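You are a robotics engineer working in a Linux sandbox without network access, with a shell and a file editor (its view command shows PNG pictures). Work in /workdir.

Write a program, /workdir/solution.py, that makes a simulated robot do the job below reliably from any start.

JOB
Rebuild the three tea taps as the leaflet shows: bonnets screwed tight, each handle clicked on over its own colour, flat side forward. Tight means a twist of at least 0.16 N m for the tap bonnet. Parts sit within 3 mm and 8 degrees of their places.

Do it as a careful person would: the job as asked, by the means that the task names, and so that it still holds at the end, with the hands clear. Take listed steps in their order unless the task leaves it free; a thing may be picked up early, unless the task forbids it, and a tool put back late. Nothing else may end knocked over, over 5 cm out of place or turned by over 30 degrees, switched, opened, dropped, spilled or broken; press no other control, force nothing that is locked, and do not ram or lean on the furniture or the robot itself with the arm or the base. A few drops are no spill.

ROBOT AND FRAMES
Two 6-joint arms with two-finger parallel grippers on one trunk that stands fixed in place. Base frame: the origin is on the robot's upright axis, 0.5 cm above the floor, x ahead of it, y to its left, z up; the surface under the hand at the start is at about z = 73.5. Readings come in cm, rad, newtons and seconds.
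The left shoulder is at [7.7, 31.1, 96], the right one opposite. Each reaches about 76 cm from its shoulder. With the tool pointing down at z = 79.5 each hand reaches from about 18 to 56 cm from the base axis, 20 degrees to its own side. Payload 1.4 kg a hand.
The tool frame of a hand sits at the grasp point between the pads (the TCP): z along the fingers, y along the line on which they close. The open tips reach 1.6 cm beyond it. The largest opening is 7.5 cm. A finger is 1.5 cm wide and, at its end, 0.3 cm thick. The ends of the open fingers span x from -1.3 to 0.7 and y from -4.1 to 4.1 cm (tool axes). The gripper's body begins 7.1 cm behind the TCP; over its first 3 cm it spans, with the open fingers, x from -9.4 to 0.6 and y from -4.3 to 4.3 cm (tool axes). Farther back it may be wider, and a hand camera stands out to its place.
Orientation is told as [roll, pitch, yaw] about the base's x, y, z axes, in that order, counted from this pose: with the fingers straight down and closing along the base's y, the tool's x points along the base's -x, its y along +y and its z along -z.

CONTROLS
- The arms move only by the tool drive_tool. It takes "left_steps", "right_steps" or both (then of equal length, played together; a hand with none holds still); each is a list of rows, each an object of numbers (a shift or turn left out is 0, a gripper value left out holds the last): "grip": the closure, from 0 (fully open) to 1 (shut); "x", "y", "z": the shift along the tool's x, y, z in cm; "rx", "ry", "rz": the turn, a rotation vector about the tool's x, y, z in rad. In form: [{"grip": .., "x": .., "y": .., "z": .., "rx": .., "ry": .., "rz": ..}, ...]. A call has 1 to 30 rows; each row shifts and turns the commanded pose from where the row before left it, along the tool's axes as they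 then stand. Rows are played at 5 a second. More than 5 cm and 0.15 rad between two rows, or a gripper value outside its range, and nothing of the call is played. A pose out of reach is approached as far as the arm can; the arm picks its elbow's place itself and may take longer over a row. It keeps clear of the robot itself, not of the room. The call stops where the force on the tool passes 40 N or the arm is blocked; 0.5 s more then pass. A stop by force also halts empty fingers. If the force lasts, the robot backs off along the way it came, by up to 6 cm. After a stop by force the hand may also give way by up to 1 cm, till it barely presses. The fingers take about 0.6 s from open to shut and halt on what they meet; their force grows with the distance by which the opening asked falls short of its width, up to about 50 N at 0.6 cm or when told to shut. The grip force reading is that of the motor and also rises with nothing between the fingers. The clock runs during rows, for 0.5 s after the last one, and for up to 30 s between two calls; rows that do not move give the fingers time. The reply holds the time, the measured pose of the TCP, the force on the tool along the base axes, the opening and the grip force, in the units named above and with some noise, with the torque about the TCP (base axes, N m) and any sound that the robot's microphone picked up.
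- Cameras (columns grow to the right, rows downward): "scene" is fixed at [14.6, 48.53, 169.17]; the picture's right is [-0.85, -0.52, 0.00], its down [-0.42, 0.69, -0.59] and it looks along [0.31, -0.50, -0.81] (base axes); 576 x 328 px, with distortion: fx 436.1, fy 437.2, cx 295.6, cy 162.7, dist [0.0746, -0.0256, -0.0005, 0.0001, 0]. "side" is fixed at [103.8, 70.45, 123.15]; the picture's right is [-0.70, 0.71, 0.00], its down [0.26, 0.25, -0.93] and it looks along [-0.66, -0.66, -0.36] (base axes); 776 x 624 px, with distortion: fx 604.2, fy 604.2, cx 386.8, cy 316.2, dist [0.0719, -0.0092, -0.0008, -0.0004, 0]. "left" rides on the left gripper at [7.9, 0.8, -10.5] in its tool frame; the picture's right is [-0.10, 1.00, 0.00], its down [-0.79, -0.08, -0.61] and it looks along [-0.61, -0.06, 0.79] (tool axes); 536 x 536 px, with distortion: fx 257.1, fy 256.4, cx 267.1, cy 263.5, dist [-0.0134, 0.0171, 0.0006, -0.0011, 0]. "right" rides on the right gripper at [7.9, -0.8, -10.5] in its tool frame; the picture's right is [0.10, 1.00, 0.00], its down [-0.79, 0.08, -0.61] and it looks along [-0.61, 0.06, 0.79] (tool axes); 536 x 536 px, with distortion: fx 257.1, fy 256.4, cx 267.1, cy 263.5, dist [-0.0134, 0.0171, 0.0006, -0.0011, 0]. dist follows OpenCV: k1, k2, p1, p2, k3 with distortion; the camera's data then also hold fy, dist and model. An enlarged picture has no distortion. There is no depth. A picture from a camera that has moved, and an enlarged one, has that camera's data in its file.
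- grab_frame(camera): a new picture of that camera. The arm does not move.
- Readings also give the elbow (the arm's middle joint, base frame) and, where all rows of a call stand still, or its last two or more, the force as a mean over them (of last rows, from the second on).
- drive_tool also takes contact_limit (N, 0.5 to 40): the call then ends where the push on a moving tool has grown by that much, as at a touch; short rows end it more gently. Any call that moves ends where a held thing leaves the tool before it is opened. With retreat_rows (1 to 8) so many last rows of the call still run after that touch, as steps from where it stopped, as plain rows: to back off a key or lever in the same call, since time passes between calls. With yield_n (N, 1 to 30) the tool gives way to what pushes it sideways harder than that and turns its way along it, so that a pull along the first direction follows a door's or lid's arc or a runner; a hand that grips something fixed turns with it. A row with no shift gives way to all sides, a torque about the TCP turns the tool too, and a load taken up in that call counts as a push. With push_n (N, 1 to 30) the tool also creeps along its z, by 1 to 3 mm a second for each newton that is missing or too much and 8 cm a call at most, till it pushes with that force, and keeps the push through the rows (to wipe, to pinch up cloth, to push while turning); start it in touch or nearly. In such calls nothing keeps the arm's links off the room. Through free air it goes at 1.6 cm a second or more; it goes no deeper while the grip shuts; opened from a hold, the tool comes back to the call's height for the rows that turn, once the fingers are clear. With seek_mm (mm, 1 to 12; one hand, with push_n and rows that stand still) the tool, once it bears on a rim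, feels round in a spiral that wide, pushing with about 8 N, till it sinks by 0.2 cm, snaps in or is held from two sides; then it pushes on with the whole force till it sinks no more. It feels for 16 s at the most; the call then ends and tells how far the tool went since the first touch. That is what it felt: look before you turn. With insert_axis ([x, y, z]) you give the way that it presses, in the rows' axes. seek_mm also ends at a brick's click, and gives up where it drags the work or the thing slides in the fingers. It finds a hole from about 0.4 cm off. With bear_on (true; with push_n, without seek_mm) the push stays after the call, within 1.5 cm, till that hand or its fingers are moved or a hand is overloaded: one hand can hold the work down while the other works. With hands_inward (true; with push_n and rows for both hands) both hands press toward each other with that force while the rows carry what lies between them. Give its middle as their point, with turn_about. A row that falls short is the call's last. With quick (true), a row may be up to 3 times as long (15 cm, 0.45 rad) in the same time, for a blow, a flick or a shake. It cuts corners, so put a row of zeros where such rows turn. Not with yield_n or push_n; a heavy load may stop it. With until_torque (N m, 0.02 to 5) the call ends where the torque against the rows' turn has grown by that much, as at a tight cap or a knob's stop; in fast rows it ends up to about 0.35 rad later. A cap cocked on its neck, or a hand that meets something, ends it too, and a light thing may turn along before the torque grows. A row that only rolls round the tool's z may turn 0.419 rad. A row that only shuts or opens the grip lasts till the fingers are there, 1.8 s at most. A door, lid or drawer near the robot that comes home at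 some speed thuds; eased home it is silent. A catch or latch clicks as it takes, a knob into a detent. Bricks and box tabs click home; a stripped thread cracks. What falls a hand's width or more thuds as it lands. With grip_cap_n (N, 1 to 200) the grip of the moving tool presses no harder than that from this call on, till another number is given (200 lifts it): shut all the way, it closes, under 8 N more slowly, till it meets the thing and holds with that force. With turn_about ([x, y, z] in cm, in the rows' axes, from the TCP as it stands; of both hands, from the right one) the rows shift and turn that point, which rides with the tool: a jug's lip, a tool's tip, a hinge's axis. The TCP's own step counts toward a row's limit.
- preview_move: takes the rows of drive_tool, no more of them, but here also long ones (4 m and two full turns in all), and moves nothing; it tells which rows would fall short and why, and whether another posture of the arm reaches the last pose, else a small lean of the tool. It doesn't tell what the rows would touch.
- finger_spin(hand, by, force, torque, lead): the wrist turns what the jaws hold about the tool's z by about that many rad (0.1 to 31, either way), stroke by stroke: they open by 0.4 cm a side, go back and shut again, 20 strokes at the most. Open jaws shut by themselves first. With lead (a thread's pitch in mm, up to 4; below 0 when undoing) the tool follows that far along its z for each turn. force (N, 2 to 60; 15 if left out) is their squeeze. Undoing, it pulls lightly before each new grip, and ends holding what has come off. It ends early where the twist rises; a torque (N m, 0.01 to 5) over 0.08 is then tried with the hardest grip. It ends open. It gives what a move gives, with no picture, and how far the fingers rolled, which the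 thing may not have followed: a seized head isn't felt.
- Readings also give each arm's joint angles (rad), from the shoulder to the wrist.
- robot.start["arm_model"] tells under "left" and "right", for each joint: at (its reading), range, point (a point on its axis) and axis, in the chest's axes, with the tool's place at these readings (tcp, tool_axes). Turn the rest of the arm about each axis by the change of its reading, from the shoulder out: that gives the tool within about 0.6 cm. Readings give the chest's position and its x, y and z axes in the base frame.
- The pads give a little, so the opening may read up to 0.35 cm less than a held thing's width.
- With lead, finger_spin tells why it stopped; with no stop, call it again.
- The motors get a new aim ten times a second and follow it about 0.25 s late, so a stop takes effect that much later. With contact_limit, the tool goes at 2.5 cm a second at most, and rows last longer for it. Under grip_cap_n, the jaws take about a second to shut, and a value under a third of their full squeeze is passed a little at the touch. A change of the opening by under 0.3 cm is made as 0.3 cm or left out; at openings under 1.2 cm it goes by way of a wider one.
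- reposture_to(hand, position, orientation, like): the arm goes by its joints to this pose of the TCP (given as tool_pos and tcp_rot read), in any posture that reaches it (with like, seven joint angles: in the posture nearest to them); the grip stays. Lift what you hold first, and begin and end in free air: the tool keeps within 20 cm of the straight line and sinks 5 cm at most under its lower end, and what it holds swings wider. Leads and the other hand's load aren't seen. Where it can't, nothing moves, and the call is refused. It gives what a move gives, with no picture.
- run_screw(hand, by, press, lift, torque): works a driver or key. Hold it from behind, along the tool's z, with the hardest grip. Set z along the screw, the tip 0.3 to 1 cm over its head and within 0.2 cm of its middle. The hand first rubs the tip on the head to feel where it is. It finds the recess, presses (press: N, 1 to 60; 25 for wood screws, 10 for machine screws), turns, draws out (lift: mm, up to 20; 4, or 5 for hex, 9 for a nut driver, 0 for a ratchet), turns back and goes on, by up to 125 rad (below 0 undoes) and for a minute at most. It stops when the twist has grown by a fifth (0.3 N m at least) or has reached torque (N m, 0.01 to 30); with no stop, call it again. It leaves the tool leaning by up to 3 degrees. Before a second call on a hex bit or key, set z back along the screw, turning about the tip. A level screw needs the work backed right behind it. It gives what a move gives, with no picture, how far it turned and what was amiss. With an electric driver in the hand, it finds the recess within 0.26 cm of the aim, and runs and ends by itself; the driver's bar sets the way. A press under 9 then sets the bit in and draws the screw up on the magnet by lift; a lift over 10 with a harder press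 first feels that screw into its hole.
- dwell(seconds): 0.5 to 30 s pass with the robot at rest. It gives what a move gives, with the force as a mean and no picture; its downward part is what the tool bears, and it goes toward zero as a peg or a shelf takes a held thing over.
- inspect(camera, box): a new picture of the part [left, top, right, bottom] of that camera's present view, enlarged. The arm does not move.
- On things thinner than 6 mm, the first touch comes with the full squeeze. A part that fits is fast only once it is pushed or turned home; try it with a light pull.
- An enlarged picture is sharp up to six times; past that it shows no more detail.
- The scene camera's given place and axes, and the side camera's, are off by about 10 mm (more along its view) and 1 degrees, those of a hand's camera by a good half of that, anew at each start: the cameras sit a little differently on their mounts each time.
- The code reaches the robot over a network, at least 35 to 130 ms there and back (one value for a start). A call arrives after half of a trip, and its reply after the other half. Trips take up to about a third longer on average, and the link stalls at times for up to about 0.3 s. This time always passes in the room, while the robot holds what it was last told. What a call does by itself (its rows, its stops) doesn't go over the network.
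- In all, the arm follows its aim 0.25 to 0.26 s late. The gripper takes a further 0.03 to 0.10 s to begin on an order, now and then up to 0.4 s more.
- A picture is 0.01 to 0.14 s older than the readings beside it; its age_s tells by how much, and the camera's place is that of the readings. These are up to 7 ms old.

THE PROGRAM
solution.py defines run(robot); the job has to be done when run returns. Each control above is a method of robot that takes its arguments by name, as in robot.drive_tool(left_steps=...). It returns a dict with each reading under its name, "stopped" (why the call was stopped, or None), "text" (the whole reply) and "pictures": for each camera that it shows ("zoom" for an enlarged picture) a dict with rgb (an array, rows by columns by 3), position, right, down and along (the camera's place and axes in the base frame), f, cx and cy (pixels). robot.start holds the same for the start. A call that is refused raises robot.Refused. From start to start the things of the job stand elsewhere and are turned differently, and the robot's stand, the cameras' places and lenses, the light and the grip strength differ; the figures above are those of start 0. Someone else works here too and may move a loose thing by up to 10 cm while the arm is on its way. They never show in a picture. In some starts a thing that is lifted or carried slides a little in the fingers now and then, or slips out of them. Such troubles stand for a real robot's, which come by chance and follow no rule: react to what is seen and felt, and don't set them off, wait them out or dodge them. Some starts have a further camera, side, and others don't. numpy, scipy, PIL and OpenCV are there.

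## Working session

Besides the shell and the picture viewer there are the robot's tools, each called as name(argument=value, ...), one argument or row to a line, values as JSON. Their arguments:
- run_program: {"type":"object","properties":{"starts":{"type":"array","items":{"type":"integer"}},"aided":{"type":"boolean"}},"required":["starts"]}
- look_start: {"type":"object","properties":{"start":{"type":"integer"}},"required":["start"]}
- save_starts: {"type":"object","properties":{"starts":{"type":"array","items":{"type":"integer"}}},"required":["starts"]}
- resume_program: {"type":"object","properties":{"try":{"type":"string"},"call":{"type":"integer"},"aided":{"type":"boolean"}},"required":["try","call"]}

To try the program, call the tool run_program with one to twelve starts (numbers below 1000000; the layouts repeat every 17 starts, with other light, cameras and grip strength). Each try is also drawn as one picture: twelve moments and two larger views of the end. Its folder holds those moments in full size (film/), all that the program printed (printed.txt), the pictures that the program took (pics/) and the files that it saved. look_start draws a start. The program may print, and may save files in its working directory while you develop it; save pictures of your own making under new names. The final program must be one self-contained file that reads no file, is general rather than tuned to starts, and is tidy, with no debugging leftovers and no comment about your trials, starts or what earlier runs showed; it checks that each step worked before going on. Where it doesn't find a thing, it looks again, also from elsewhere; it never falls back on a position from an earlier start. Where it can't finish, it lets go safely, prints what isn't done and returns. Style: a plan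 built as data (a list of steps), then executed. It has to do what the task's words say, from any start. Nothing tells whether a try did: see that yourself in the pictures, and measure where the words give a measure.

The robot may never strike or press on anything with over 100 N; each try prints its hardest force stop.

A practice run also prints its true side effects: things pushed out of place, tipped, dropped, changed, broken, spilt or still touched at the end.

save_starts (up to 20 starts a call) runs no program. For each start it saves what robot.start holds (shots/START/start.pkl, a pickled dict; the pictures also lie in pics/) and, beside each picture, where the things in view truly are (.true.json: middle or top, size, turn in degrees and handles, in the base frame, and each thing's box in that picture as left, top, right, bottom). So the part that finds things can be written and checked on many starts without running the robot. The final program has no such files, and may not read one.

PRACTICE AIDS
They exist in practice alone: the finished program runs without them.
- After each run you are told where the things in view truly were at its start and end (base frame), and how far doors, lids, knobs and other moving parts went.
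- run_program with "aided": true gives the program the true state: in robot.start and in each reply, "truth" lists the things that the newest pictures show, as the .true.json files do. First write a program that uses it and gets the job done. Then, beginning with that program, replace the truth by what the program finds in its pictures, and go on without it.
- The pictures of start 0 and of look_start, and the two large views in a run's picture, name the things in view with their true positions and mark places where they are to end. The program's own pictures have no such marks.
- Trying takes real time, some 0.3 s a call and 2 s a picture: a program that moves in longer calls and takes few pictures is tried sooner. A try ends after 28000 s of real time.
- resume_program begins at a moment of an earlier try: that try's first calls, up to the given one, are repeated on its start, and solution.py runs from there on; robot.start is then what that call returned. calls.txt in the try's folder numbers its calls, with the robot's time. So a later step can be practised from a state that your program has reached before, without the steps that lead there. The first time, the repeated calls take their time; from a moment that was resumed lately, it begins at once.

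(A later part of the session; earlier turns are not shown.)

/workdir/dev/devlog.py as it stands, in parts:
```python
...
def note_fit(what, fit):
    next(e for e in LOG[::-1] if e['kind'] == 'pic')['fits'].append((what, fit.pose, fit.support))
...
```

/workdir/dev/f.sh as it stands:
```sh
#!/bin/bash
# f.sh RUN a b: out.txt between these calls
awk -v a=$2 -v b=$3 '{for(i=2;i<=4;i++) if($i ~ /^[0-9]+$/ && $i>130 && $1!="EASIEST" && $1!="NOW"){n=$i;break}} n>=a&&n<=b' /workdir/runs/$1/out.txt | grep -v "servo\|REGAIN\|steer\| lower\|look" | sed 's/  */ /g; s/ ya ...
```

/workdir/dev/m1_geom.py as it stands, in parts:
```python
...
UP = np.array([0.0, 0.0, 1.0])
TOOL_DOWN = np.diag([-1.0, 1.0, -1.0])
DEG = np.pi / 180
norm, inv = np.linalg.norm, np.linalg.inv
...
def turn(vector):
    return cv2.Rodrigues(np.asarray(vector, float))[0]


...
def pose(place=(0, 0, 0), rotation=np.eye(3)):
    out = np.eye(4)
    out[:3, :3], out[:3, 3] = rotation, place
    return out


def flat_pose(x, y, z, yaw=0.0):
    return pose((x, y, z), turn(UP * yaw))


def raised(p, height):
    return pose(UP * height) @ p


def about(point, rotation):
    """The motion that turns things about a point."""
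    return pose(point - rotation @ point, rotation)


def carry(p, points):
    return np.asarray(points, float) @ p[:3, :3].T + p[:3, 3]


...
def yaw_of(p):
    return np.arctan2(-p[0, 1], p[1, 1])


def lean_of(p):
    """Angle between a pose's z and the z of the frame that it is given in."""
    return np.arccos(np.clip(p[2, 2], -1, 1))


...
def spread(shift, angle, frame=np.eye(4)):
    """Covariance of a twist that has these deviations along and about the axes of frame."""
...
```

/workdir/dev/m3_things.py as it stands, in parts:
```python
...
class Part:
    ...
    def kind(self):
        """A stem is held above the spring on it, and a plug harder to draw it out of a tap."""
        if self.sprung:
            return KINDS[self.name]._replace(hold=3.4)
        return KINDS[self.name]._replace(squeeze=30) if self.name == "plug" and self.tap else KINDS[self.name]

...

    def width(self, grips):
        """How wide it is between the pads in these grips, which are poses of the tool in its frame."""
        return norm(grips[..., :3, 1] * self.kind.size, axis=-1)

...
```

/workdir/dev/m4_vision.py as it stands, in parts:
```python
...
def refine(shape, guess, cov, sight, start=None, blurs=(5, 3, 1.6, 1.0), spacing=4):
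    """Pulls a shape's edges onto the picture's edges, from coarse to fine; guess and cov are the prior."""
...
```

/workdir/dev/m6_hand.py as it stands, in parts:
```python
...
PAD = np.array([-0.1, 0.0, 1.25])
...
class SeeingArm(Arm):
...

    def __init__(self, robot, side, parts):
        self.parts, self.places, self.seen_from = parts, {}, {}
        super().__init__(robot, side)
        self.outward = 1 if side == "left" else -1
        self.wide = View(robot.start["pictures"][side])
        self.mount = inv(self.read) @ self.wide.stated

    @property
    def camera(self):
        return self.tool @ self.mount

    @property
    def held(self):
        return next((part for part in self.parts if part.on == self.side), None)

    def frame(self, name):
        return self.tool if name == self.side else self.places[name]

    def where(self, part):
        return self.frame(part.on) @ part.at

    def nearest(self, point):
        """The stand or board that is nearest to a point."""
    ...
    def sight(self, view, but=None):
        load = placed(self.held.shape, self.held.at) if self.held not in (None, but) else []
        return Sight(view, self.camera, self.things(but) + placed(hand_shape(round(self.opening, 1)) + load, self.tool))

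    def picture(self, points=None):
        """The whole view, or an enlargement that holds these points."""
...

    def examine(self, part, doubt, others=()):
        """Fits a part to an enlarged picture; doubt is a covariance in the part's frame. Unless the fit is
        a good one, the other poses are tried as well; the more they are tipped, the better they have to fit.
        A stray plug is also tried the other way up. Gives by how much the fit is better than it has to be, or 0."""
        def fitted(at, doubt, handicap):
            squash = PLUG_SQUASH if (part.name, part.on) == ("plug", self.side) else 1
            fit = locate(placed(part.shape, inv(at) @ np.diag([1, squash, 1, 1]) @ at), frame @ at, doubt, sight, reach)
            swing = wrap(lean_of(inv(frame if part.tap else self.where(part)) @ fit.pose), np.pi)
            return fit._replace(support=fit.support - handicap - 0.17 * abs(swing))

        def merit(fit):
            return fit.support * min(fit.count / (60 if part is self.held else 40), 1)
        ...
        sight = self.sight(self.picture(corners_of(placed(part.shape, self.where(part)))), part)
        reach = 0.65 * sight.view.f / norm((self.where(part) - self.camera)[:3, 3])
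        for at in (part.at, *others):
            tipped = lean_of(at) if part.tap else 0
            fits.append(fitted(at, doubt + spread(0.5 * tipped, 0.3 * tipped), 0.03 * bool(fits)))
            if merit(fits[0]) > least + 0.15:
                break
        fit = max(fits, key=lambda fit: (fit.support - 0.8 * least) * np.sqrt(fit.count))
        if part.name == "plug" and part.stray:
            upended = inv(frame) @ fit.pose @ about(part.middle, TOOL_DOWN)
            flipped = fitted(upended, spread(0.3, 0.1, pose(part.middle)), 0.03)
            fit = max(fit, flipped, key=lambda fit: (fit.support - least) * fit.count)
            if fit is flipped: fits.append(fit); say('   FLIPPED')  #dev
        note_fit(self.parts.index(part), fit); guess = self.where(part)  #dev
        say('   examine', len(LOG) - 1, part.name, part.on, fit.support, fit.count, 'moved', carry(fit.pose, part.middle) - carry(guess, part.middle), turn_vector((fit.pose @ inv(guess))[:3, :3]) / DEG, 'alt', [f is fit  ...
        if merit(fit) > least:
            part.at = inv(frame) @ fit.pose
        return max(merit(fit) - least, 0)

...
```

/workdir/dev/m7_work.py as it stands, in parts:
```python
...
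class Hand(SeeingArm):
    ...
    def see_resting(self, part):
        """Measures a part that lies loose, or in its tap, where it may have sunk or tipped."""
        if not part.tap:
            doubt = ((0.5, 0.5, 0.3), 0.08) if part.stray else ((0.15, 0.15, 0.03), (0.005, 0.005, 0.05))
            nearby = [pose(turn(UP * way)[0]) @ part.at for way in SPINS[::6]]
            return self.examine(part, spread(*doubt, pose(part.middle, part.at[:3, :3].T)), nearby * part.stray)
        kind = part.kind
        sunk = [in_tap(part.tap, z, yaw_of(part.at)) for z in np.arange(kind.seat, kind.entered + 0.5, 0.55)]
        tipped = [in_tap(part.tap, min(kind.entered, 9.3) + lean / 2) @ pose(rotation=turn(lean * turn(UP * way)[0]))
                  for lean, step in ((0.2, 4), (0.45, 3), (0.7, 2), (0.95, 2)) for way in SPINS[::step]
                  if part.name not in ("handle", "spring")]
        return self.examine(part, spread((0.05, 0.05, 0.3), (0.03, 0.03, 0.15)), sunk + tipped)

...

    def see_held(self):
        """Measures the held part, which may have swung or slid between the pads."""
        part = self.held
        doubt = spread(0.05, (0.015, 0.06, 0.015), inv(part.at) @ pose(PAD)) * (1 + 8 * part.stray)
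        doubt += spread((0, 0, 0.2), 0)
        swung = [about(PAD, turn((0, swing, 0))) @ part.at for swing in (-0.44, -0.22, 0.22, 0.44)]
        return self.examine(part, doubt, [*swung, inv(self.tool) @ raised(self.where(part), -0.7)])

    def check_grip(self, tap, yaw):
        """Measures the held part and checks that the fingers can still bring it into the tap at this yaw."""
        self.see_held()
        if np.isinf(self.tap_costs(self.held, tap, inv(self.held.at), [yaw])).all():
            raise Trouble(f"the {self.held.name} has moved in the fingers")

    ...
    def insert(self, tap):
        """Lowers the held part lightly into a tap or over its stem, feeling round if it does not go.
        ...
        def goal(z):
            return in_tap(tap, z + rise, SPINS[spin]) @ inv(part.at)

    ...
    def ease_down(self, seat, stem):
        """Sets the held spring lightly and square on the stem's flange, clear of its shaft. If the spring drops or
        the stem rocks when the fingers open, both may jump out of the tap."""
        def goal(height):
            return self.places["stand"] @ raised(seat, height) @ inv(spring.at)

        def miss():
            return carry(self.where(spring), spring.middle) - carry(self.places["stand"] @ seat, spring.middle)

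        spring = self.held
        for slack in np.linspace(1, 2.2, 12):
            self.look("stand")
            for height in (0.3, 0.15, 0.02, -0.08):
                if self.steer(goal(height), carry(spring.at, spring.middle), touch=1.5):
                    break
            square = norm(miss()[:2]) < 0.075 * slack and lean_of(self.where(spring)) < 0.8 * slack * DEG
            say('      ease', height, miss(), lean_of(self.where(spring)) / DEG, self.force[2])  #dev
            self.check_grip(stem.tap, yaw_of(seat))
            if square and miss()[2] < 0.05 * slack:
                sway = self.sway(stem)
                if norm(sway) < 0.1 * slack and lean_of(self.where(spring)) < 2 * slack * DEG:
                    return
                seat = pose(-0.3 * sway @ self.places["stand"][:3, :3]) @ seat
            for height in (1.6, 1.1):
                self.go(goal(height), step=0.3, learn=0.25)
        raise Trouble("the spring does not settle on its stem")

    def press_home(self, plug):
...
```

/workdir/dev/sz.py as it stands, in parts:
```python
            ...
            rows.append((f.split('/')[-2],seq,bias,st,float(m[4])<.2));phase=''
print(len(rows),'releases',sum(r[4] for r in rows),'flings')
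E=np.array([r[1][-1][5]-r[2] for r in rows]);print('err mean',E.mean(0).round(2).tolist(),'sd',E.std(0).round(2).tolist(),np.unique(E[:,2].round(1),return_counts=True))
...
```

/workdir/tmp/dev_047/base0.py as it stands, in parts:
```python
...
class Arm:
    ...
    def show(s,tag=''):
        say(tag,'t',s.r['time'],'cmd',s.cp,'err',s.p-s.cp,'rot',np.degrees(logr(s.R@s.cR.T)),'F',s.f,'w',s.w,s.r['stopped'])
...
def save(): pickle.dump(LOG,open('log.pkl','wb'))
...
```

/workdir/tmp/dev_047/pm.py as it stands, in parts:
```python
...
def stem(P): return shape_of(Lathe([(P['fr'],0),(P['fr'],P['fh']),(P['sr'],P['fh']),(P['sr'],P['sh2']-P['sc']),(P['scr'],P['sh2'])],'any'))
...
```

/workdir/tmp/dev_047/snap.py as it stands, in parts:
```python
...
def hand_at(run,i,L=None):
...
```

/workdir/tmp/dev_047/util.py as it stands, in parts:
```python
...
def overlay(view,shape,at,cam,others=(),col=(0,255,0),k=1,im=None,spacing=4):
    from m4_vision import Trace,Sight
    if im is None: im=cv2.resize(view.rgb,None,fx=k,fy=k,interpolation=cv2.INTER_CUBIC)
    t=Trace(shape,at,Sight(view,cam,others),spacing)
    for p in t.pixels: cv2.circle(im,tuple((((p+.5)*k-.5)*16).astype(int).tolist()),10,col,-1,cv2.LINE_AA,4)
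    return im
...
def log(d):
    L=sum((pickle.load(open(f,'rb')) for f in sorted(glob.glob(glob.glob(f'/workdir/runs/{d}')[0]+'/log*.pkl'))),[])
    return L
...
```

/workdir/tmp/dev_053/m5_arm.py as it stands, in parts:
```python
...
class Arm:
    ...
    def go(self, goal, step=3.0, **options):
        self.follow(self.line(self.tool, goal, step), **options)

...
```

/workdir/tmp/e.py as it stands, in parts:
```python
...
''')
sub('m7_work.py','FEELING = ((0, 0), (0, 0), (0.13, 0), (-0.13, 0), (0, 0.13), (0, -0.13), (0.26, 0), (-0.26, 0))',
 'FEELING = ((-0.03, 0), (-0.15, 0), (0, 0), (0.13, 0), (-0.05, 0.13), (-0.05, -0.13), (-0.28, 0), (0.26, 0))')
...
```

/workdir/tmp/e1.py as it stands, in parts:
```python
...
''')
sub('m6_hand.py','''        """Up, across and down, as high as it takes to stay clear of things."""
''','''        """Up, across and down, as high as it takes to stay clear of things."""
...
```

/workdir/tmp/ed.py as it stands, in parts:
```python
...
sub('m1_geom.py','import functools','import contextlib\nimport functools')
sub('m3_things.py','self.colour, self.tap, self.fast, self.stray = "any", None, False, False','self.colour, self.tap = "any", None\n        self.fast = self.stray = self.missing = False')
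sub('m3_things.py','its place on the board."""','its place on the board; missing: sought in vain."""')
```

```bash
cd /workdir && sed -i "s/^print(len(rows),'releases'/rows=[r for r in rows if r[2] is not None and r[1]]\nprint(len(rows),'releases'/" dev/sz.py && python3 dev/sz.py '047*' '05[234]*'
```

```text
127 releases 5 flings
err mean [0.02, -0.01, -0.03] sd [0.1, 0.14, 0.17] (array([-1.5, -0.6, -0.4, -0.2, -0.1,  0. ,  0.1,  0.2]), array([ 1,  1,  2, 10, 20, 62, 28,  3]))
landings [ 0 43 35 21 11  7  3  4  1  1  1]
rest 125 down>.12 3 up>.12 3 support [0.38, 0.45, 0.5, 0.53, 0.56]
hover 250 down>.12 3 up>.12 1 support [0.42, 0.46, 0.49, 0.52, 0.57]
low 146 down>.12 4 up>.12 3 support [0.32, 0.36, 0.4, 0.43, 0.51]
land 328 down>.12 42 up>.12 26 support [0.26, 0.37, 0.41, 0.44, 0.52]
047_start372  err [0.1 0.  0.1] stemtilt 0 | re416:0.50(+0.10) ho427:0.48 ho433:0.48 lo454:0.40
047_start372  err [ 0.1  0.  -0.1] stemtilt 0 | re479:0.54 ho492:0.51 ho497:0.50 lo518:0.43 la548:0.43(-0.17) la567:0.44(+0.17)
047_start372  err [-0.1  0.   0.1] stemtilt 0 | re597:0.52 ho609:0.54 ho617:0.50 lo632:0.40
047_start373  err [ 0.   0.  -0.1] stemtilt 0 | re442:0.53 ho453:0.52 ho461:0.52 lo479:0.45 la487:0.48(-0.21)
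047_start373  err [ 0.1 -0.1  0.1] stemtilt 0 | re575:0.56 ho596:0.57 ho603:0.57 lo619:0.43
047_start374  err [ 0.   0.  -0.2] stemtilt 1 | re439:0.52 ho451:0.51 ho457:0.51 lo475:0.46 la500:0.44(-0.20) la530:0.42(+0.20) la546:0.42(-0.20)
047_start374  err [0.  0.  0.1] stemtilt 0 | re583:0.53 ho605:0.54 ho613:0.55 lo633:0.39
047_start375  err [-0.1  0.1  0.1] stemtilt 0 | re681:0.49 ho693:0.54 ho701:0.54 lo720:0.41
047_start376  err [ 0. -0.  0.] stemtilt 1 | re483:0.49 ho498:0.43 ho503:0.44 lo525:0.36 la533:0.39(-0.14) la545:0.39(-0.90) la563:0.26(+0.47) la575:0.30(+0.48) la587:0.32(+0.59)
047_start377  err [ 0.2 -0.1  0. ] stemtilt 2 | re598:0.54 ho614:0.54 ho619:0.54 lo634:0.43(-0.16)
047_start378  err [0.  0.  0.1] stemtilt 0 | re411:0.52 ho432:0.54 ho437:0.56 lo454:0.42
047_start378  err [0.  0.  0.1] stemtilt 0 | re476:0.52 ho487:0.53 ho492:0.53 lo508:0.42
047_start378  err [0.  0.  0.1] stemtilt 0 | re529:0.54 ho540:0.56 ho545:0.56 lo560:0.41
047_start379  err [-0.1  0.1  0.1] stemtilt 0 | re420:0.47 ho432:0.50 ho437:0.53 lo459:0.48
047_start379  err [ 0.1  0.1 -0.1] stemtilt 1 | re497:0.56 ho508:0.51 ho515:0.54 lo533:0.44 la540:0.44(-0.15)
047_start379  err [ 0.  -0.1  0.1] stemtilt 0 | re583:0.55 ho596:0.51 ho601:0.52 lo616:0.38
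047_start380  err [ 0.2 -0.1 -0.1] stemtilt 4 | re397:0.54 ho409:0.54(+0.09) ho415:0.54 lo434:0.36 la442:0.37(-0.52) la453:0.50(-0.38)
047_start380  err [ 0.1 -0.1  0.1] stemtilt 0 | re582:0.52 ho594:0.53 ho599:0.53 lo613:0.41
047_start381  err [-0.1  0.1  0.1] stemtilt 0 | re417:0.52 ho430:0.52 ho436:0.52 lo452:0.47 la460:0.43(-0.17) la478:0.41(+0.20)
047_start381  err [0.  0.1 0.1] stemtilt 0 | re573:0.52 ho591:0.54 ho598:0.54 lo614:0.45
047_start382  err [0.  0.  0.1] stemtilt 0 | re446:0.54 ho459:0.54 ho469:0.54 lo486:0.39
047_start382  err [ 0.1 -0.1  0. ] stemtilt 0 | re587:0.46 ho600:0.47 ho605:0.49 lo620:0.38 la651:0.42(-0.17) la664:0.48(+0.20) la676:0.40(-0.22) la683:0.42(+0.25) la695:0.43(-0.09)
047_start383  err [ 0.   0.  -0.1] stemtilt 0 | re439:0.57 ho456:0.52 ho465:0.49 lo488:0.38 la498:0.39(-0.21)
047_start383  err [0.  0.  0.1] stemtilt 0 | re511:0.54 ho523:0.57 ho530:0.51 lo551:0.44
047_start383 FLING err [0.  0.1 0. ] stemtilt 0 | re606:0.53 ho623:0.53 ho630:0.48 lo646:0.43
052_start384  err [ 0.1 -0.1  0. ] stemtilt 2 | re462:0.49 ho476:0.52(+0.09) ho481:0.45 lo501:0.32 la508:0.32(+0.15) la517:0.37(-0.16)
052_start385  err [-0.1  0.2  0.2] stemtilt 2 | re441:0.52 ho459:0.52 ho465:0.49 lo481:0.38
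052_start385  err [0.1 0.1 0.1] stemtilt 0 | re535:0.54 ho551:0.50 ho559:0.49 lo575:0.41
052_start386  err [0. 0. 0.] stemtilt 0 | re506:0.55(+0.15) ho516:0.55 ho521:0.51 lo537:0.46
052_start386  err [ 0.   0.  -0.2] stemtilt 1 | re562:0.52(+0.10) ho581:0.47(-0.13) ho587:0.48 lo603:0.32 la606:0.35(-0.12)
052_start386  err [0.  0.2 0. ] stemtilt 0 | re631:0.50 ho643:0.51 ho649:0.53 lo663:0.48 la670:0.35(+0.14) la681:0.48(-0.34) la693:0.44(+0.20) la713:0.46(+0.19) la724:0.45(-0.37) la745:0.44(-0.18)
052_start387  err [ 0.  -0.2 -0.6] stemtilt 0 | re519:0.53 ho532:0.49 ho537:0.47 lo553:0.34 la565:0.38(-0.61)
052_start387  err [ 0.   0.1 -0.1] stemtilt 0 | re578:0.54 ho590:0.47(+0.09) ho598:0.43 lo613:0.34 la622:0.39(-0.16)
052_start388  err [-0.1  0.1  0.1] stemtilt 0 | re446:0.53 ho463:0.49 ho469:0.49 lo486:0.42
052_start388  err [ 0.  -0.1  0.1] stemtilt 0 | re526:0.53 ho538:0.53 ho544:0.52 lo559:0.37
052_start390  err [-0.1  0.1  0.2] stemtilt 0 | re452:0.54 ho465:0.54 ho471:0.55 lo491:0.52
052_start390  err [-0.3  0.3  0. ] stemtilt 5 | re590:0.49(-0.12) ho600:0.48 ho605:0.47 lo625:0.36(+0.34) lo629:0.50(-0.32)
052_start391  err [ 0.  -0.1  0. ] stemtilt 0 | re524:0.53 ho541:0.54(-0.22) ho547:0.54 lo563:0.40
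052_start392  err [ 0.3 -0.4 -0.1] stemtilt 6 | lo747:0.50 lo753:0.53 lo774:0.45 la783:0.45 la843:0.37(+0.11)
053_start397  err [0.  0.1 0.1] stemtilt 0 | re385:0.55 ho396:0.53(+0.10) ho401:0.53 lo417:0.37
053_start397  err [0.1 0.  0.1] stemtilt 0 | re523:0.52 ho535:0.55 ho540:0.55 lo557:0.40
053_start398  err [ 0.   0.1 -0.2] stemtilt 0 | re410:0.49 ho422:0.50(+0.09) ho427:0.52 lo444:0.44 la453:0.51(+0.19) la483:0.49(-0.37)
053_start399  err [0. 0. 0.] stemtilt 0 | re437:0.48 ho448:0.44 ho453:0.49 lo469:0.36 la478:0.37(+0.18) la489:0.47(-0.17)
053_start400  err [ 0.   0.1 -0.2] stemtilt 0 | re417:0.56 ho428:0.46 ho433:0.46 lo452:0.37 la483:0.41(-0.15)
053_start400 FLING err [ 0.1  0.1 -0.2] stemtilt 2 | re509:0.53 ho520:0.56 ho528:0.51 lo550:0.41 la560:0.46(-0.19)
053_start401  err [-0.   0.   0.1] stemtilt 0 | re428:0.48 ho441:0.47 ho448:0.48 lo465:0.43 la473:0.44(+0.21) la482:0.38(-0.20) la492:0.37(-0.18) la502:0.41(+0.19) la525:0.49(-0.17)
053_start401  err [0.  0.  0.1] stemtilt 0 | re596:0.51 ho611:0.49 ho617:0.48 lo633:0.39
053_start402  err [-0.1  0.1  0.1] stemtilt 0 | re414:0.48 ho426:0.57 ho434:0.55 lo450:0.51
053_start402  err [0.2 0.  0. ] stemtilt 0 | re486:0.54 ho508:0.49 ho517:0.48 lo532:0.40 la561:0.44(-0.19) la571:0.42(+0.19)
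053_start403  err [0.  0.  0.2] stemtilt 0 | re475:0.54 ho487:0.50 ho492:0.50 lo508:0.36 la525:0.43(+0.18)
053_start403  err [-0.1  0.   0.1] stemtilt 0 | re539:0.50 ho559:0.53 ho564:0.54 lo580:0.48
053_start404  err [-0.   0.1  0.1] stemtilt 0 | re449:0.49 ho461:0.54 ho467:0.54 lo488:0.49 la498:0.50(-0.18) la518:0.40(+0.21) la530:0.43(-0.21) la540:0.46(-0.20) la553:0.53(+0.17)
053_start404  err [ 0.1  0.  -0.2] stemtilt 0 | re566:0.56 ho578:0.49 ho585:0.50 lo602:0.37 la609:0.41(-0.23)
053_start404  err [-0.1  0.   0.1] stemtilt 0 | re636:0.57 ho651:0.48 ho656:0.47 lo672:0.39
053_start407 FLING err [-0.2 -0.2 -0.1] stemtilt 2 | re578:0.54 ho589:0.55 ho596:0.52 lo612:0.42 la620:0.32(+0.55) la623:0.57(+0.35)
053_start407  err [ 0.5 -0.5 -0.4] stemtilt 3 | lo809:0.57 lo820:0.54 lo841:0.49 la845:0.51(-0.11) la907:0.51(-0.10) la929:0.46(-0.31) la941:0.46(+0.31)
053_start407  err [ 0.1 -1.1 -1.5] stemtilt 20 | re984:0.46(-0.37) ho1003:0.44(-0.09) ho1010:0.43(+0.09) lo1024:0.42(+0.30) lo1034:0.44(-0.32) lo1048:0.41(+0.21) lo1052:0.47(-0.32) la1113:0.53(+0.12) la1138:0.63(-0.26) la1151:0.61(-0.25) la1164:0.45(-0.38)
054_start408  err [ 0.1  0.1 -0.2] stemtilt 0 | re617:0.48 ho651:0.51(+0.19) ho665:0.49 lo685:0.38 la693:0.43(-0.19)
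054_start408 FLING err [ 0.3 -0.3 -0.4] stemtilt 2 | re709:0.44(-0.35) ho721:0.45(+0.09) ho726:0.45 lo742:0.42
054_start409  err [ 0.1  0.  -0.1] stemtilt 0 | re793:0.43 ho805:0.51 ho810:0.51 lo827:0.45 la836:0.50(-0.19) la849:0.40(+0.17)
054_start410  err [0.  0.  0.1] stemtilt 0 | re592:0.47 ho604:0.54 ho611:0.54 lo628:0.51
054_start410  err [-0.1  0.1  0. ] stemtilt 0 | re950:0.49(+0.91) ho962:0.51 ho967:0.53 lo981:0.49 la1004:0.48(-0.17)
054_start411 FLING err [-0.1 -0.1 -0.2] stemtilt 0 | re540:0.57 ho551:0.54 ho556:0.52 lo578:0.43 la605:0.43(-0.23)
054_start411  err [ 0.  -0.1 -0.1] stemtilt 0 | re1043:0.44(+0.24) ho1061:0.55(-0.27) ho1067:0.56 lo1082:0.52
054_start412  err [ 0.2 -0.3 -0.2] stemtilt 4 | re1072:0.54 ho1086:0.50 ho1091:0.51 lo1108:0.39 la1162:0.34(-1.30) la1168:0.44(+0.47)
054_start412  err [ 0.1  0.  -0.1] stemtilt 0 | re1219:0.54 ho1234:0.53(+0.10) ho1239:0.55 lo1254:0.41 la1286:0.43(-0.17)
054_start413  err [0.  0.1 0.1] stemtilt 0 | re1140:0.38(-0.28) ho1158:0.50(-0.12) ho1168:0.48 lo1182:0.40 la1200:0.38(+0.19) la1212:0.42(-0.22)
```

```bash
cd /workdir && cat > dev/sy.py <<'EOF'
import sys,time
sys.path.insert(0,'/workdir/dev')
from snap import *
ims=[];labs=[]
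for run,idx in (('054_start408',(709,721,726,651)),('053_start407',(984,1003)),('054_start411',(1043,1061)),('054_start413',(1140,1158)),('054_start409',(793,805)),('054_start410',(950,))):
    L=util.log(run)
    for i in idx:
        job,h,e=hand_at(run,i,L);k,P,sup=e['fits'][-1];p=job.parts[k];sight=h.sight(h.picture(),p)
        T=min([t['centre'] for t in e['truth'] if 'spring' in t['name']],key=lambda c:norm(carry(P,p.middle)-c))
        R=[];t0=time.time()
        for yaw in range(0,360,45):
            for dz in (-.37,-.186,0,.186,.37):
                g=P@flat_pose(0,0,dz,yaw*DEG);d=spread(.3,(.06,.06,.3),pose(p.middle))
                f=refine(p.shape,g,d,sight,None,(3,2,1.2,.8));R.append((f.support,yaw,dz,carry(f.pose,p.middle)-T,f))
        R.sort(key=lambda r:-r[0])
        print(run[-3:],i,'was %.2f'%sup,(carry(P,p.middle)-T).round(1),'|',' '.join('%.2f/%d/%+.1f'%r[:3] for r in R[:5]),R[0][3].round(1),'%.1fs'%(time.time()-t0))
        ims.append(util.overlay(sight.view,p.shape,R[0][4].pose,sight.camera,sight.others));labs.append(i)
util.show(ims[:8],cols=4,labels=labs,h=380)
EOF
OMP_NUM_THREADS=1 python3 dev/sy.py
```

```text
408 709 was 0.44 [ 0.5  0.1 -0.8] | 0.53/315/+0.4 0.51/180/+0.2 0.49/135/+0.2 0.49/270/+0.2 0.49/225/+0.2 [ 0.3  0.1 -0.4] 1.4s
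408 721 was 0.45 [ 0.7  0.  -0.8] | 0.53/315/+0.4 0.51/225/+0.2 0.50/180/+0.2 0.49/0/+0.0 0.49/90/+0.0 [ 0.6  0.1 -0.4] 1.5s
408 726 was 0.45 [ 0.6  0.1 -0.8] | 0.53/315/+0.4 0.51/0/+0.4 0.50/0/+0.0 0.50/180/+0.2 0.49/45/+0.0 [ 0.5  0.2 -0.5] 1.5s
408 651 was 0.51 [ 0.5  0.4 -0.3] | 0.51/45/+0.0 0.50/315/+0.0 0.50/0/+0.0 0.42/180/-0.2 0.42/135/-0.2 [ 0.5  0.4 -0.3] 1.5s
407 984 was 0.46 [ 0.5  0.5 -0.2] | 0.53/225/+0.0 0.52/270/-0.2 0.51/225/-0.2 0.51/270/+0.0 0.51/180/-0.2 [ 0.4  0.4 -0.1] 1.4s
407 1003 was 0.44 [ 0.6 -0.5 -0.5] | 0.51/315/+0.2 0.49/180/+0.0 0.49/225/+0.0 0.49/0/+0.2 0.49/135/+0.0 [ 0.5 -0.4 -0.3] 1.4s
411 1043 was 0.44 [-0.2  1.1  0.6] | 0.54/0/-0.2 0.53/315/-0.2 0.53/45/-0.2 0.47/135/-0.2 0.47/0/+0.0 [-0.   1.1  0.7] 1.5s
411 1061 was 0.55 [0.3 0.7 0.5] | 0.59/0/+0.0 0.59/45/+0.0 0.53/180/+0.2 0.53/180/+0.0 0.52/225/+0.0 [0.2 0.7 0.6] 1.5s
413 1140 was 0.38 [ 0.9 -0.3 -0.9] | 0.43/315/-0.2 0.41/270/+0.0 0.40/315/+0.0 0.40/135/-0.4 0.40/270/-0.4 [ 1.1 -0.4 -1.2] 1.5s
413 1158 was 0.50 [ 0.9  0.1 -1. ] | 0.51/315/+0.0 0.51/0/+0.0 0.50/45/+0.0 0.46/180/-0.2 0.45/135/-0.2 [ 0.8  0.1 -1. ] 1.6s
409 793 was 0.43 [ 0.2 -0.1  0.1] | 0.43/0/+0.0 0.41/45/+0.0 0.41/315/+0.0 0.39/225/-0.2 0.38/90/-0.2 [ 0.2 -0.1  0.1] 1.5s
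409 805 was 0.51 [ 0.4 -0.2  0.3] | 0.53/315/+0.0 0.52/45/+0.0 0.52/0/+0.0 0.47/225/-0.2 0.46/270/+0.0 [ 0.4 -0.2  0.3] 1.6s
410 950 was 0.49 [-0.1  0.3  0.3] | 0.59/135/-0.2 0.58/180/-0.2 0.58/225/-0.2 0.50/315/+0.0 0.50/45/+0.0 [-0.1  0.5  0.3] 1.5s
```

View /workdir/tmp/a.png

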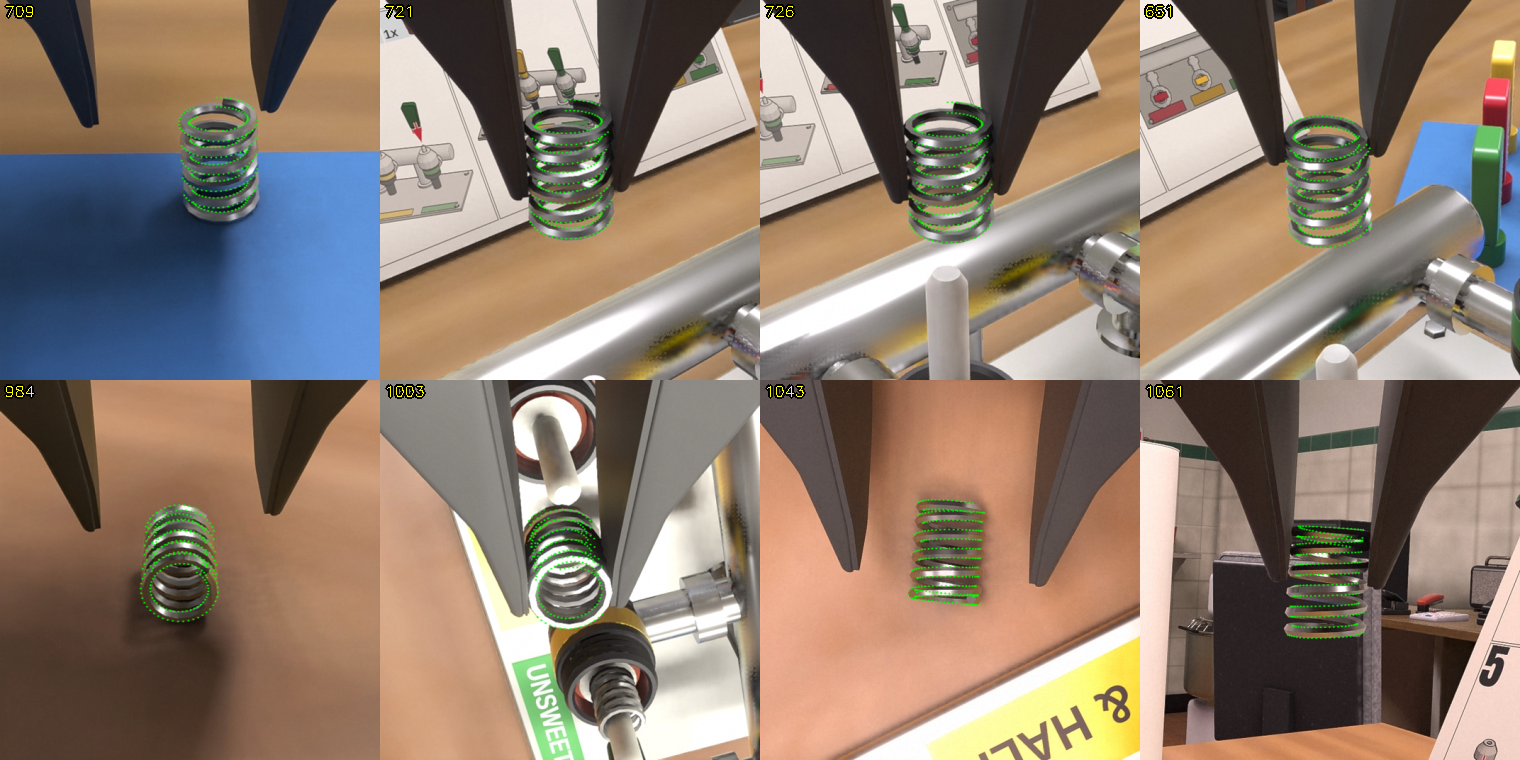

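```bash
cd /workdir && python3 - <<'EOF'
import sys
sys.path.insert(0,'dev'); from sub import *
sub('m6_hand.py','''    def examine(self, part, doubt, others=()):''','''    def examine(self, part, doubt, others=(), twins=()):''')
sub('m6_hand.py','''        A stray plug is also tried the other way up. Gives by how much the fit is better than it has to be, or 0."""''','''        So are the twins of the best pose. Gives by how much the fit is better than it has to be, or 0."""''')
cut('m6_hand.py','''        if part.name == "plug" and part.stray:''','''        note_fit(self.parts.index(part), fit); guess''','''        rivals = [fitted(inv(frame) @ fit.pose @ twin, spread(0.3, 0.1, pose(part.middle)), 0.03) for twin in twins]
        fit = max([fit, *rivals], key=lambda fit: (fit.support - least) * fit.count)
        fits += rivals  #dev
''')
sub('m3_things.py','''    def width(self, grips):''','''    @property
    def twins(self):
        """The motions after which a stray part looks much the same."""
        twins = {"plug": [about(self.middle, TOOL_DOWN)],
                 "spring": [flat_pose(0, 0, z, yaw * DEG) for z in (-0.19, 0.19) for yaw in range(0, 360, 60)]}
        return twins.get(self.name, []) * self.stray

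    def width(self, grips):''')
sub('m7_work.py','''            return self.examine(part, spread(*doubt, pose(part.middle, part.at[:3, :3].T)), nearby * part.stray)
''','''            level = pose(part.middle, part.at[:3, :3].T)
            return self.examine(part, spread(*doubt, level), nearby * part.stray, part.twins)
''')
cut('m7_work.py','''    def see_held(self):''','''    def check_grip''','''    def see_held(self):
        """Measures the held part, which may have swung or slid between the pads. Round a stem, a spring's coils
        and gaps look alike, so it is not believed to have slid down there."""
        part, before = self.held, self.held.at
        threaded = part.name == "spring" and (self.where(part) - self.places["stand"])[2, 3] < part.kind.clear - 1
        doubt = spread(0.05, (0.015, 0.06, 0.015), inv(part.at) @ pose(PAD)) * (1 + 8 * part.stray)
        others = [about(PAD, turn((0, swing, 0))) @ part.at for swing in (-0.44, -0.22, 0.22, 0.44)]
        others.append(inv(self.tool) @ raised(self.where(part), -0.7))
        self.examine(part, doubt + spread((0, 0, 0.2), 0), others, [] if threaded else part.twins)
        if threaded:
            part.at = part.at @ pose(UP * max((inv(part.at) @ before)[2, 3], 0))

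''')
sub('m7_work.py','''            self.check_grip(stem.tap, yaw_of(seat))
            if square and miss()[2] < 0.05 * slack:
                sway = self.sway(stem)
                if norm(sway) < 0.1 * slack and lean_of(self.where(spring)) < 2 * slack * DEG:
                    return
                seat = pose(-0.3 * sway @ self.places["stand"][:3, :3]) @ seat
            for height in (1.6, 1.1):
                self.go(goal(height), step=0.3, learn=0.25)
''','''            if square and miss()[2] < 0.05 * slack:
                sway = self.sway(stem)
                if norm(sway) < 0.1 * slack:
                    return
                seat = pose(-0.3 * sway @ self.places["stand"][:3, :3]) @ seat
            self.go(goal(1.6), step=0.3, learn=0.25)
            self.check_grip(stem.tap, yaw_of(seat))
            self.go(goal(1.1), step=0.3, learn=0.25)
''')
EOF
grep -n "see_held()" dev/m[0-9]*.py; python3 dev/build.py dev; cat > dev/sy2.py <<'EOF'
import sys,time
sys.path.insert(0,'/workdir/dev')
from snap import *
got=[]
S.note_fit=lambda k,f:got.append(f)
for run,idx in (('054_start408',(709,721,726,651)),('053_start407',(984,1003)),('054_start411',(1043,1061)),('054_start413',(1140,1158)),('054_start409',(793,805)),('054_start410',(950,))):
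    L=util.log(run)
    for i in idx:
        job,h,e=hand_at(run,i,L);k,P,sup=e['fits'][-1];p=job.parts[k];p.stray=True
        T=min([t['centre'] for t in e['truth'] if 'spring' in t['name']],key=lambda c:norm(carry(P,p.middle)-c))
        t0=time.time()
        h.see_held() if p is h.held else h.see_resting(p)
        print(run[-3:],i,'was %.2f'%sup,(carry(P,p.middle)-T).round(1),'| %.2f'%got[-1].support,(carry(h.where(p),p.middle)-T).round(1),'dz %.2f'%(inv(P)@h.where(p))[2,3],'%.1fs'%(time.time()-t0))
EOF
OMP_NUM_THREADS=1 python3 dev/sy2.py; bash dev/f.sh 054_start412 400 445 | cut -c1-170;  bash dev/f.sh 054_start409 985 1020 | cut -c1-170; bash dev/f.sh 054_start410 470 490 | cut -c1-170
```

```text
dev/m7_work.py:169:        self.see_held()
dev/m7_work.py:268:            self.see_held()
dev/m7_work.py:326:        self.see_held()
dev/m7_work.py:398:            self.see_held()
dev/m8_stray.py:96:        self.see_held()
408 709 was 0.44 [ 0.5  0.1 -0.8] | 0.50 [ 0.2  0.1 -0.3] dz 0.46 3.9s
408 721 was 0.45 [ 0.7  0.  -0.8] | 0.48 [ 0.5  0.2 -0.4] dz 0.41 3.0s
408 726 was 0.45 [ 0.6  0.1 -0.8] | 0.49 [ 0.4  0.2 -0.4] dz 0.41 2.9s
408 651 was 0.51 [ 0.5  0.4 -0.3] | 0.52 [ 0.5  0.4 -0.3] dz 0.02 3.0s
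407 984 was 0.46 [ 0.5  0.5 -0.2] | 0.47 [ 0.4  0.4 -0.1] dz 0.06 2.5s
407 1003 was 0.44 [ 0.6 -0.5 -0.5] | 0.47 [ 0.5 -0.3 -0.2] dz 0.29 2.5s
411 1043 was 0.44 [-0.2  1.1  0.6] | 0.49 [-0.   1.1  0.7] dz -0.19 3.7s
411 1061 was 0.55 [0.3 0.7 0.5] | 0.55 [0.3 0.7 0.5] dz -0.00 2.9s
413 1140 was 0.38 [ 0.9 -0.3 -0.9] | 0.36 [ 0.7 -0.2 -1. ] dz -0.11 4.2s
413 1158 was 0.50 [ 0.9  0.1 -1. ] | 0.50 [ 0.9  0.1 -1. ] dz 0.00 3.2s
409 793 was 0.43 [ 0.2 -0.1  0.1] | 0.43 [ 0.2 -0.1  0.1] dz 0.01 2.8s
409 805 was 0.51 [ 0.4 -0.2  0.3] | 0.51 [ 0.4 -0.3  0.3] dz -0.00 2.8s
410 950 was 0.49 [-0.1  0.3  0.3] | 0.54 [-0.1  0.5  0.4] dz -0.20 3.0s
 closed 404 0.67 [ 0.08 -0.06 0.12]
 DROP 408 stem 1 13 [ 3.23 35.18 6.08]
TROUBLE 409 the stem was dropped on purpose
STEP 9 call 410 fit stem red attempt 1
 SEARCH stem [ 3.42 32.85 4.63]
 419 stem stand 0.54 119 moved [-0.88 0.05 -0.54] [ 0.91 -35.27 -0.16] alt 38 TRUE [50.9, 4.5, 84.0] tilt 0 d [-2.2 8.6 -0.5]
 EASIEST left 3 8 -10 0.41
 TIPS 9.81
 425 stem stand 0.18 191 moved [1.06 0.67 0.84] [-6.01 57.15 -1.84] alt 15 TRUE [50.9, 4.5, 84.0] tilt 0 d [-1.1 9.3 1.4]
TROUBLE 425 the stem is not where it was
STEP 9 call 426 fit stem red attempt 2
 SEARCH stem [0.06 9.57 8.75]
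 435 stem stand 0.55 131 moved [-0.79 0. -0.58] [ -2.57 -35.66 0.04] alt 38 TRUE [50.9, 4.5, 84.0] tilt 0 d [-2. 8.5 -0.5]
 EASIEST left 3 8 -10 0.43
 TIPS 9.77
 441 stem stand 0.16 170 moved [ 0.92 -0.09 0.58] [ 4.15 44.01 0.73] alt 6 TRUE [50.9, 4.5, 84.0] tilt 0 d [-1.2 8.6 1.1]
TROUBLE 441 the stem is not where it was
STEP 9 call 442 fit stem red attempt 3
 SEARCH stem [0.14 9.42 8.72]
 985 spring drain board 0.41 274 moved [ 1. -0.07 -0.21] [-0.47 6.99 -3.73] alt 0 TRUE [55.1, 12.5, 76.7] tilt 90 d [ 1. -0. 0.1]
 closed 990 1.44 [ 0.03 -0.04 0.1 ]
 995 stem stand 0.70 18 moved [-0.45 0.95 0.58] [-34.82 -2.17 30.53] alt 41 TRUE [51.9, 0.9, 85.4] tilt 0 d [-0.4 0.5 0.6]
TROUBLE 995 a part did not stay in the red tap
STEP 12 call 996 fit spring red attempt 1
 998 spring left 0.45 257 moved [-0.02 -0.41 0.47] [-7.65 -0.32 -0.39] alt 0 TRUE [52.3, 0.9, 97.1] tilt 7 d [-0. -0.6 -0.4]
 SEARCH stem [0.05 9.37 9.02]
 1009 stem stand 0.83 114 moved [-0.01 -0.08 0.04] [ 0.21 -0.03 -0. ] alt 0 TRUE [51.9, 0.9, 85.4] tilt 0 d [-0.1 -0.6 0.4]
 1017 stem stand 0.81 81 moved [ 0.03 0.01 -0.03] [-0.1 0.2 0. ] alt 0 TRUE [51.9, 0.9, 85.4] tilt 0 d [-0. -0.3 -0. ]
 NOW [ 0.02 -0.07 9.01] 0 -30
 1018 spring left 0.54 338 moved [-0.43 -0.47 1.02] [-2.5 0.35 -0.88] alt 0 TRUE [52.2, 1.5, 91.9] tilt 14 d [-0.5 -1. 0.5]
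TROUBLE 1018 the spring has moved in the fingers
STEP 12 call 1019 fit spring red attempt 2
 473 stem left 0.28 263 moved [-0.07 -0.01 -1.13] [-0.14 -2.44 -0.12] alt 5 TRUE [50.8, -6.5, 84.1] tilt 0 d [0.8 9.4 0.8]
 LOWERED 0 0 8.77
 482 stem left 0.08 77 moved [-0.02 -0.01 -0.61] [-3.18 -0.76 -0.01] alt 5 TRUE [50.8, -6.5, 84.1] tilt 0 d [ 0.7 9.4 -1.3]
 !! 485 589.20 None thud
 488 stem stand 0.28 105 moved [ 0.15 0.07 -0.25] [-1.93 3.34 0.02] alt 0 TRUE [50.8, -6.5, 84.1] tilt 0 d [ 0.9 9.5 -0.9]
TROUBLE 488 a part did not stay in the red tap
STEP 9 call 489 fit stem red attempt 1
 SEARCH stem [-0.16 9.51 8.69]
```

```bash
cd /workdir; bash dev/f.sh 054_start410 441 474 | cut -c1-170; bash dev/f.sh 054_start410 1572 1590 | cut -c1-170; bash dev/f.sh 054_start413 1667 1752 | grep -v SCAN | cut -c1-170; python3 dev/v.py 054_start410 448 473 482 -h 380; cp tmp/a.png tmp/b.png; python3 dev/v.py 054_start413 1687 1693 1751 1844 -h 380; python3 - <<'EOF'
from PIL import Image
a,b=Image.open('/workdir/tmp/b.png'),Image.open('/workdir/tmp/a.png')
c=Image.new('RGB',(max(a.width,b.width),a.height+b.height));c.paste(a,(0,0));c.paste(b,(0,a.height));c.save('/workdir/tmp/a.png')
EOF
```

```text
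STEP 9 call 441 fit stem red attempt 0
 EASIEST left 5 73 0 1.50
 447 stem stand 0.79 284 moved [-0.29 -0.07 -0.15] [-0.69 -0.02 -0. ] alt 0 TRUE [51.7, 12.2, 74.2] tilt 99 d [ 0.1 -0.2 -0.1]
 closed 458 1.10 [ 0.36 -0.14 0.38]
 464 stem left 0.28 271 moved [ 0.06 0.03 -1.21] [ 0.33 -2.82 0.14] alt 5 TRUE [50.8, -6.5, 84.1] tilt 0 d [0.2 9.8 2. ]
 473 stem left 0.28 263 moved [-0.07 -0.01 -1.13] [-0.14 -2.44 -0.12] alt 5 TRUE [50.8, -6.5, 84.1] tilt 0 d [0.8 9.4 0.8]
STEP 17 call 1572 fit bonnet green attempt 0
 EASIEST left 10 -177 -180 inf
 EASIEST right 10 113 0 3.35
 1579 bonnet peg board 0.38 286 moved [ 0.05 -0. -0.14] [-0.3 2.33 -0.87] alt 0 TRUE [49.0, -30.9, 76.0] tilt 120 d [ 0.1 -0.1 -0.1]
 closed 1583 4.08 [-0.16 0.04 0.01]
 1585 bonnet right 0.43 297 moved [-0.12 0.01 0.24] [0.68 0.82 1.04] alt 0 TRUE [48.7, -30.9, 78.5] tilt 121 d [-0.1 -0. 0.3]
 LAY 1.26 90 0
 !! 1587 2049.50 stopped in row 15 (right hand): the held thing left the tool; the commanded pose is now the measured one None
TROUBLE 1588 the bonnet slipped out of the fingers
STEP 17 call 1589 fit bonnet green attempt 1
 SEARCH bonnet [ -9.74 -16.13 9.2 ]
STEP 17 call 1667 fit bonnet green attempt 0
 EASIEST left 10 -177 -180 inf
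 EASIEST right 10 98 0 3.20
 1672 bonnet peg board 0.28 348 moved [-0.29 -0. -0.11] [3.59 6.85 0.7 ] alt 0 TRUE [35.8, -28.3, 75.1] tilt 155 d [ 0.6 -0. -0.9]
TROUBLE 1672 the bonnet is not where it was
STEP 17 call 1673 fit bonnet green attempt 1
 SEARCH bonnet [-15.18 -24.73 1.82]
 1682 bonnet stand 0.16 264 moved [-0.05 0.19 -0.89] [-3.03 -0.25 -0.01] alt 0 TRUE [48.8, -1.9, 83.6] tilt 0 d [ 0.6 -9.6 -0.8]
 1687 bonnet peg board 0.49 152 moved [-0.03 -0.06 0.45] [-1.41 -6.9 -0.06] alt 0 TRUE [35.8, -28.3, 75.1] tilt 155 d [-0.1 0.2 -0.1]
 EASIEST left 10 -177 -180 inf
 EASIEST right 10 133 10 3.74
 1693 bonnet peg board 0.31 296 moved [-0.02 -0.11 0.35] [-0.84 -4.36 -0.06] alt 0 TRUE [35.8, -28.3, 75.1] tilt 155 d [-0.1 0.1 0.3]
TROUBLE 1693 the bonnet is not where it was
STEP 17 call 1694 fit bonnet green attempt 2
 SEARCH bonnet [-15.14 -25.02 3.07]
 1703 bonnet stand 0.18 271 moved [0.93 0.76 0.75] [ 1.7 46.11 5.53] alt 30 TRUE [48.8, -1.9, 83.6] tilt 0 d [ 1.5 -9. 0.8]
 1708 bonnet peg board 0.40 146 moved [ 0.13 0.01 -0.3 ] [-0.23 2.36 -0.52] alt 0 TRUE [35.8, -28.3, 75.1] tilt 155 d [ 0.7 0.2 -0.9]
 1745 bonnet peg board 0.44 177 moved [ 0.11 0.06 -0.33] [0.02 1.6 1.1 ] alt 0 TRUE [35.8, -28.3, 75.1] tilt 155 d [ 0.5 0.7 -0.9]
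 EASIEST left 10 -177 -180 inf
 EASIEST right 10 93 -10 3.25
 1751 bonnet peg board 0.25 272 moved [-0.52 0.06 -1.3 ] [-3.4 7.52 0.14] alt 2 TRUE [35.8, -28.3, 75.1] tilt 155 d [-0.1 0.3 -1.9]
TROUBLE 1751 the bonnet is not where it was
STEP 17 call 1752 fit bonnet green attempt 3
 SEARCH bonnet [-15.28 -25.67 1.97]
```

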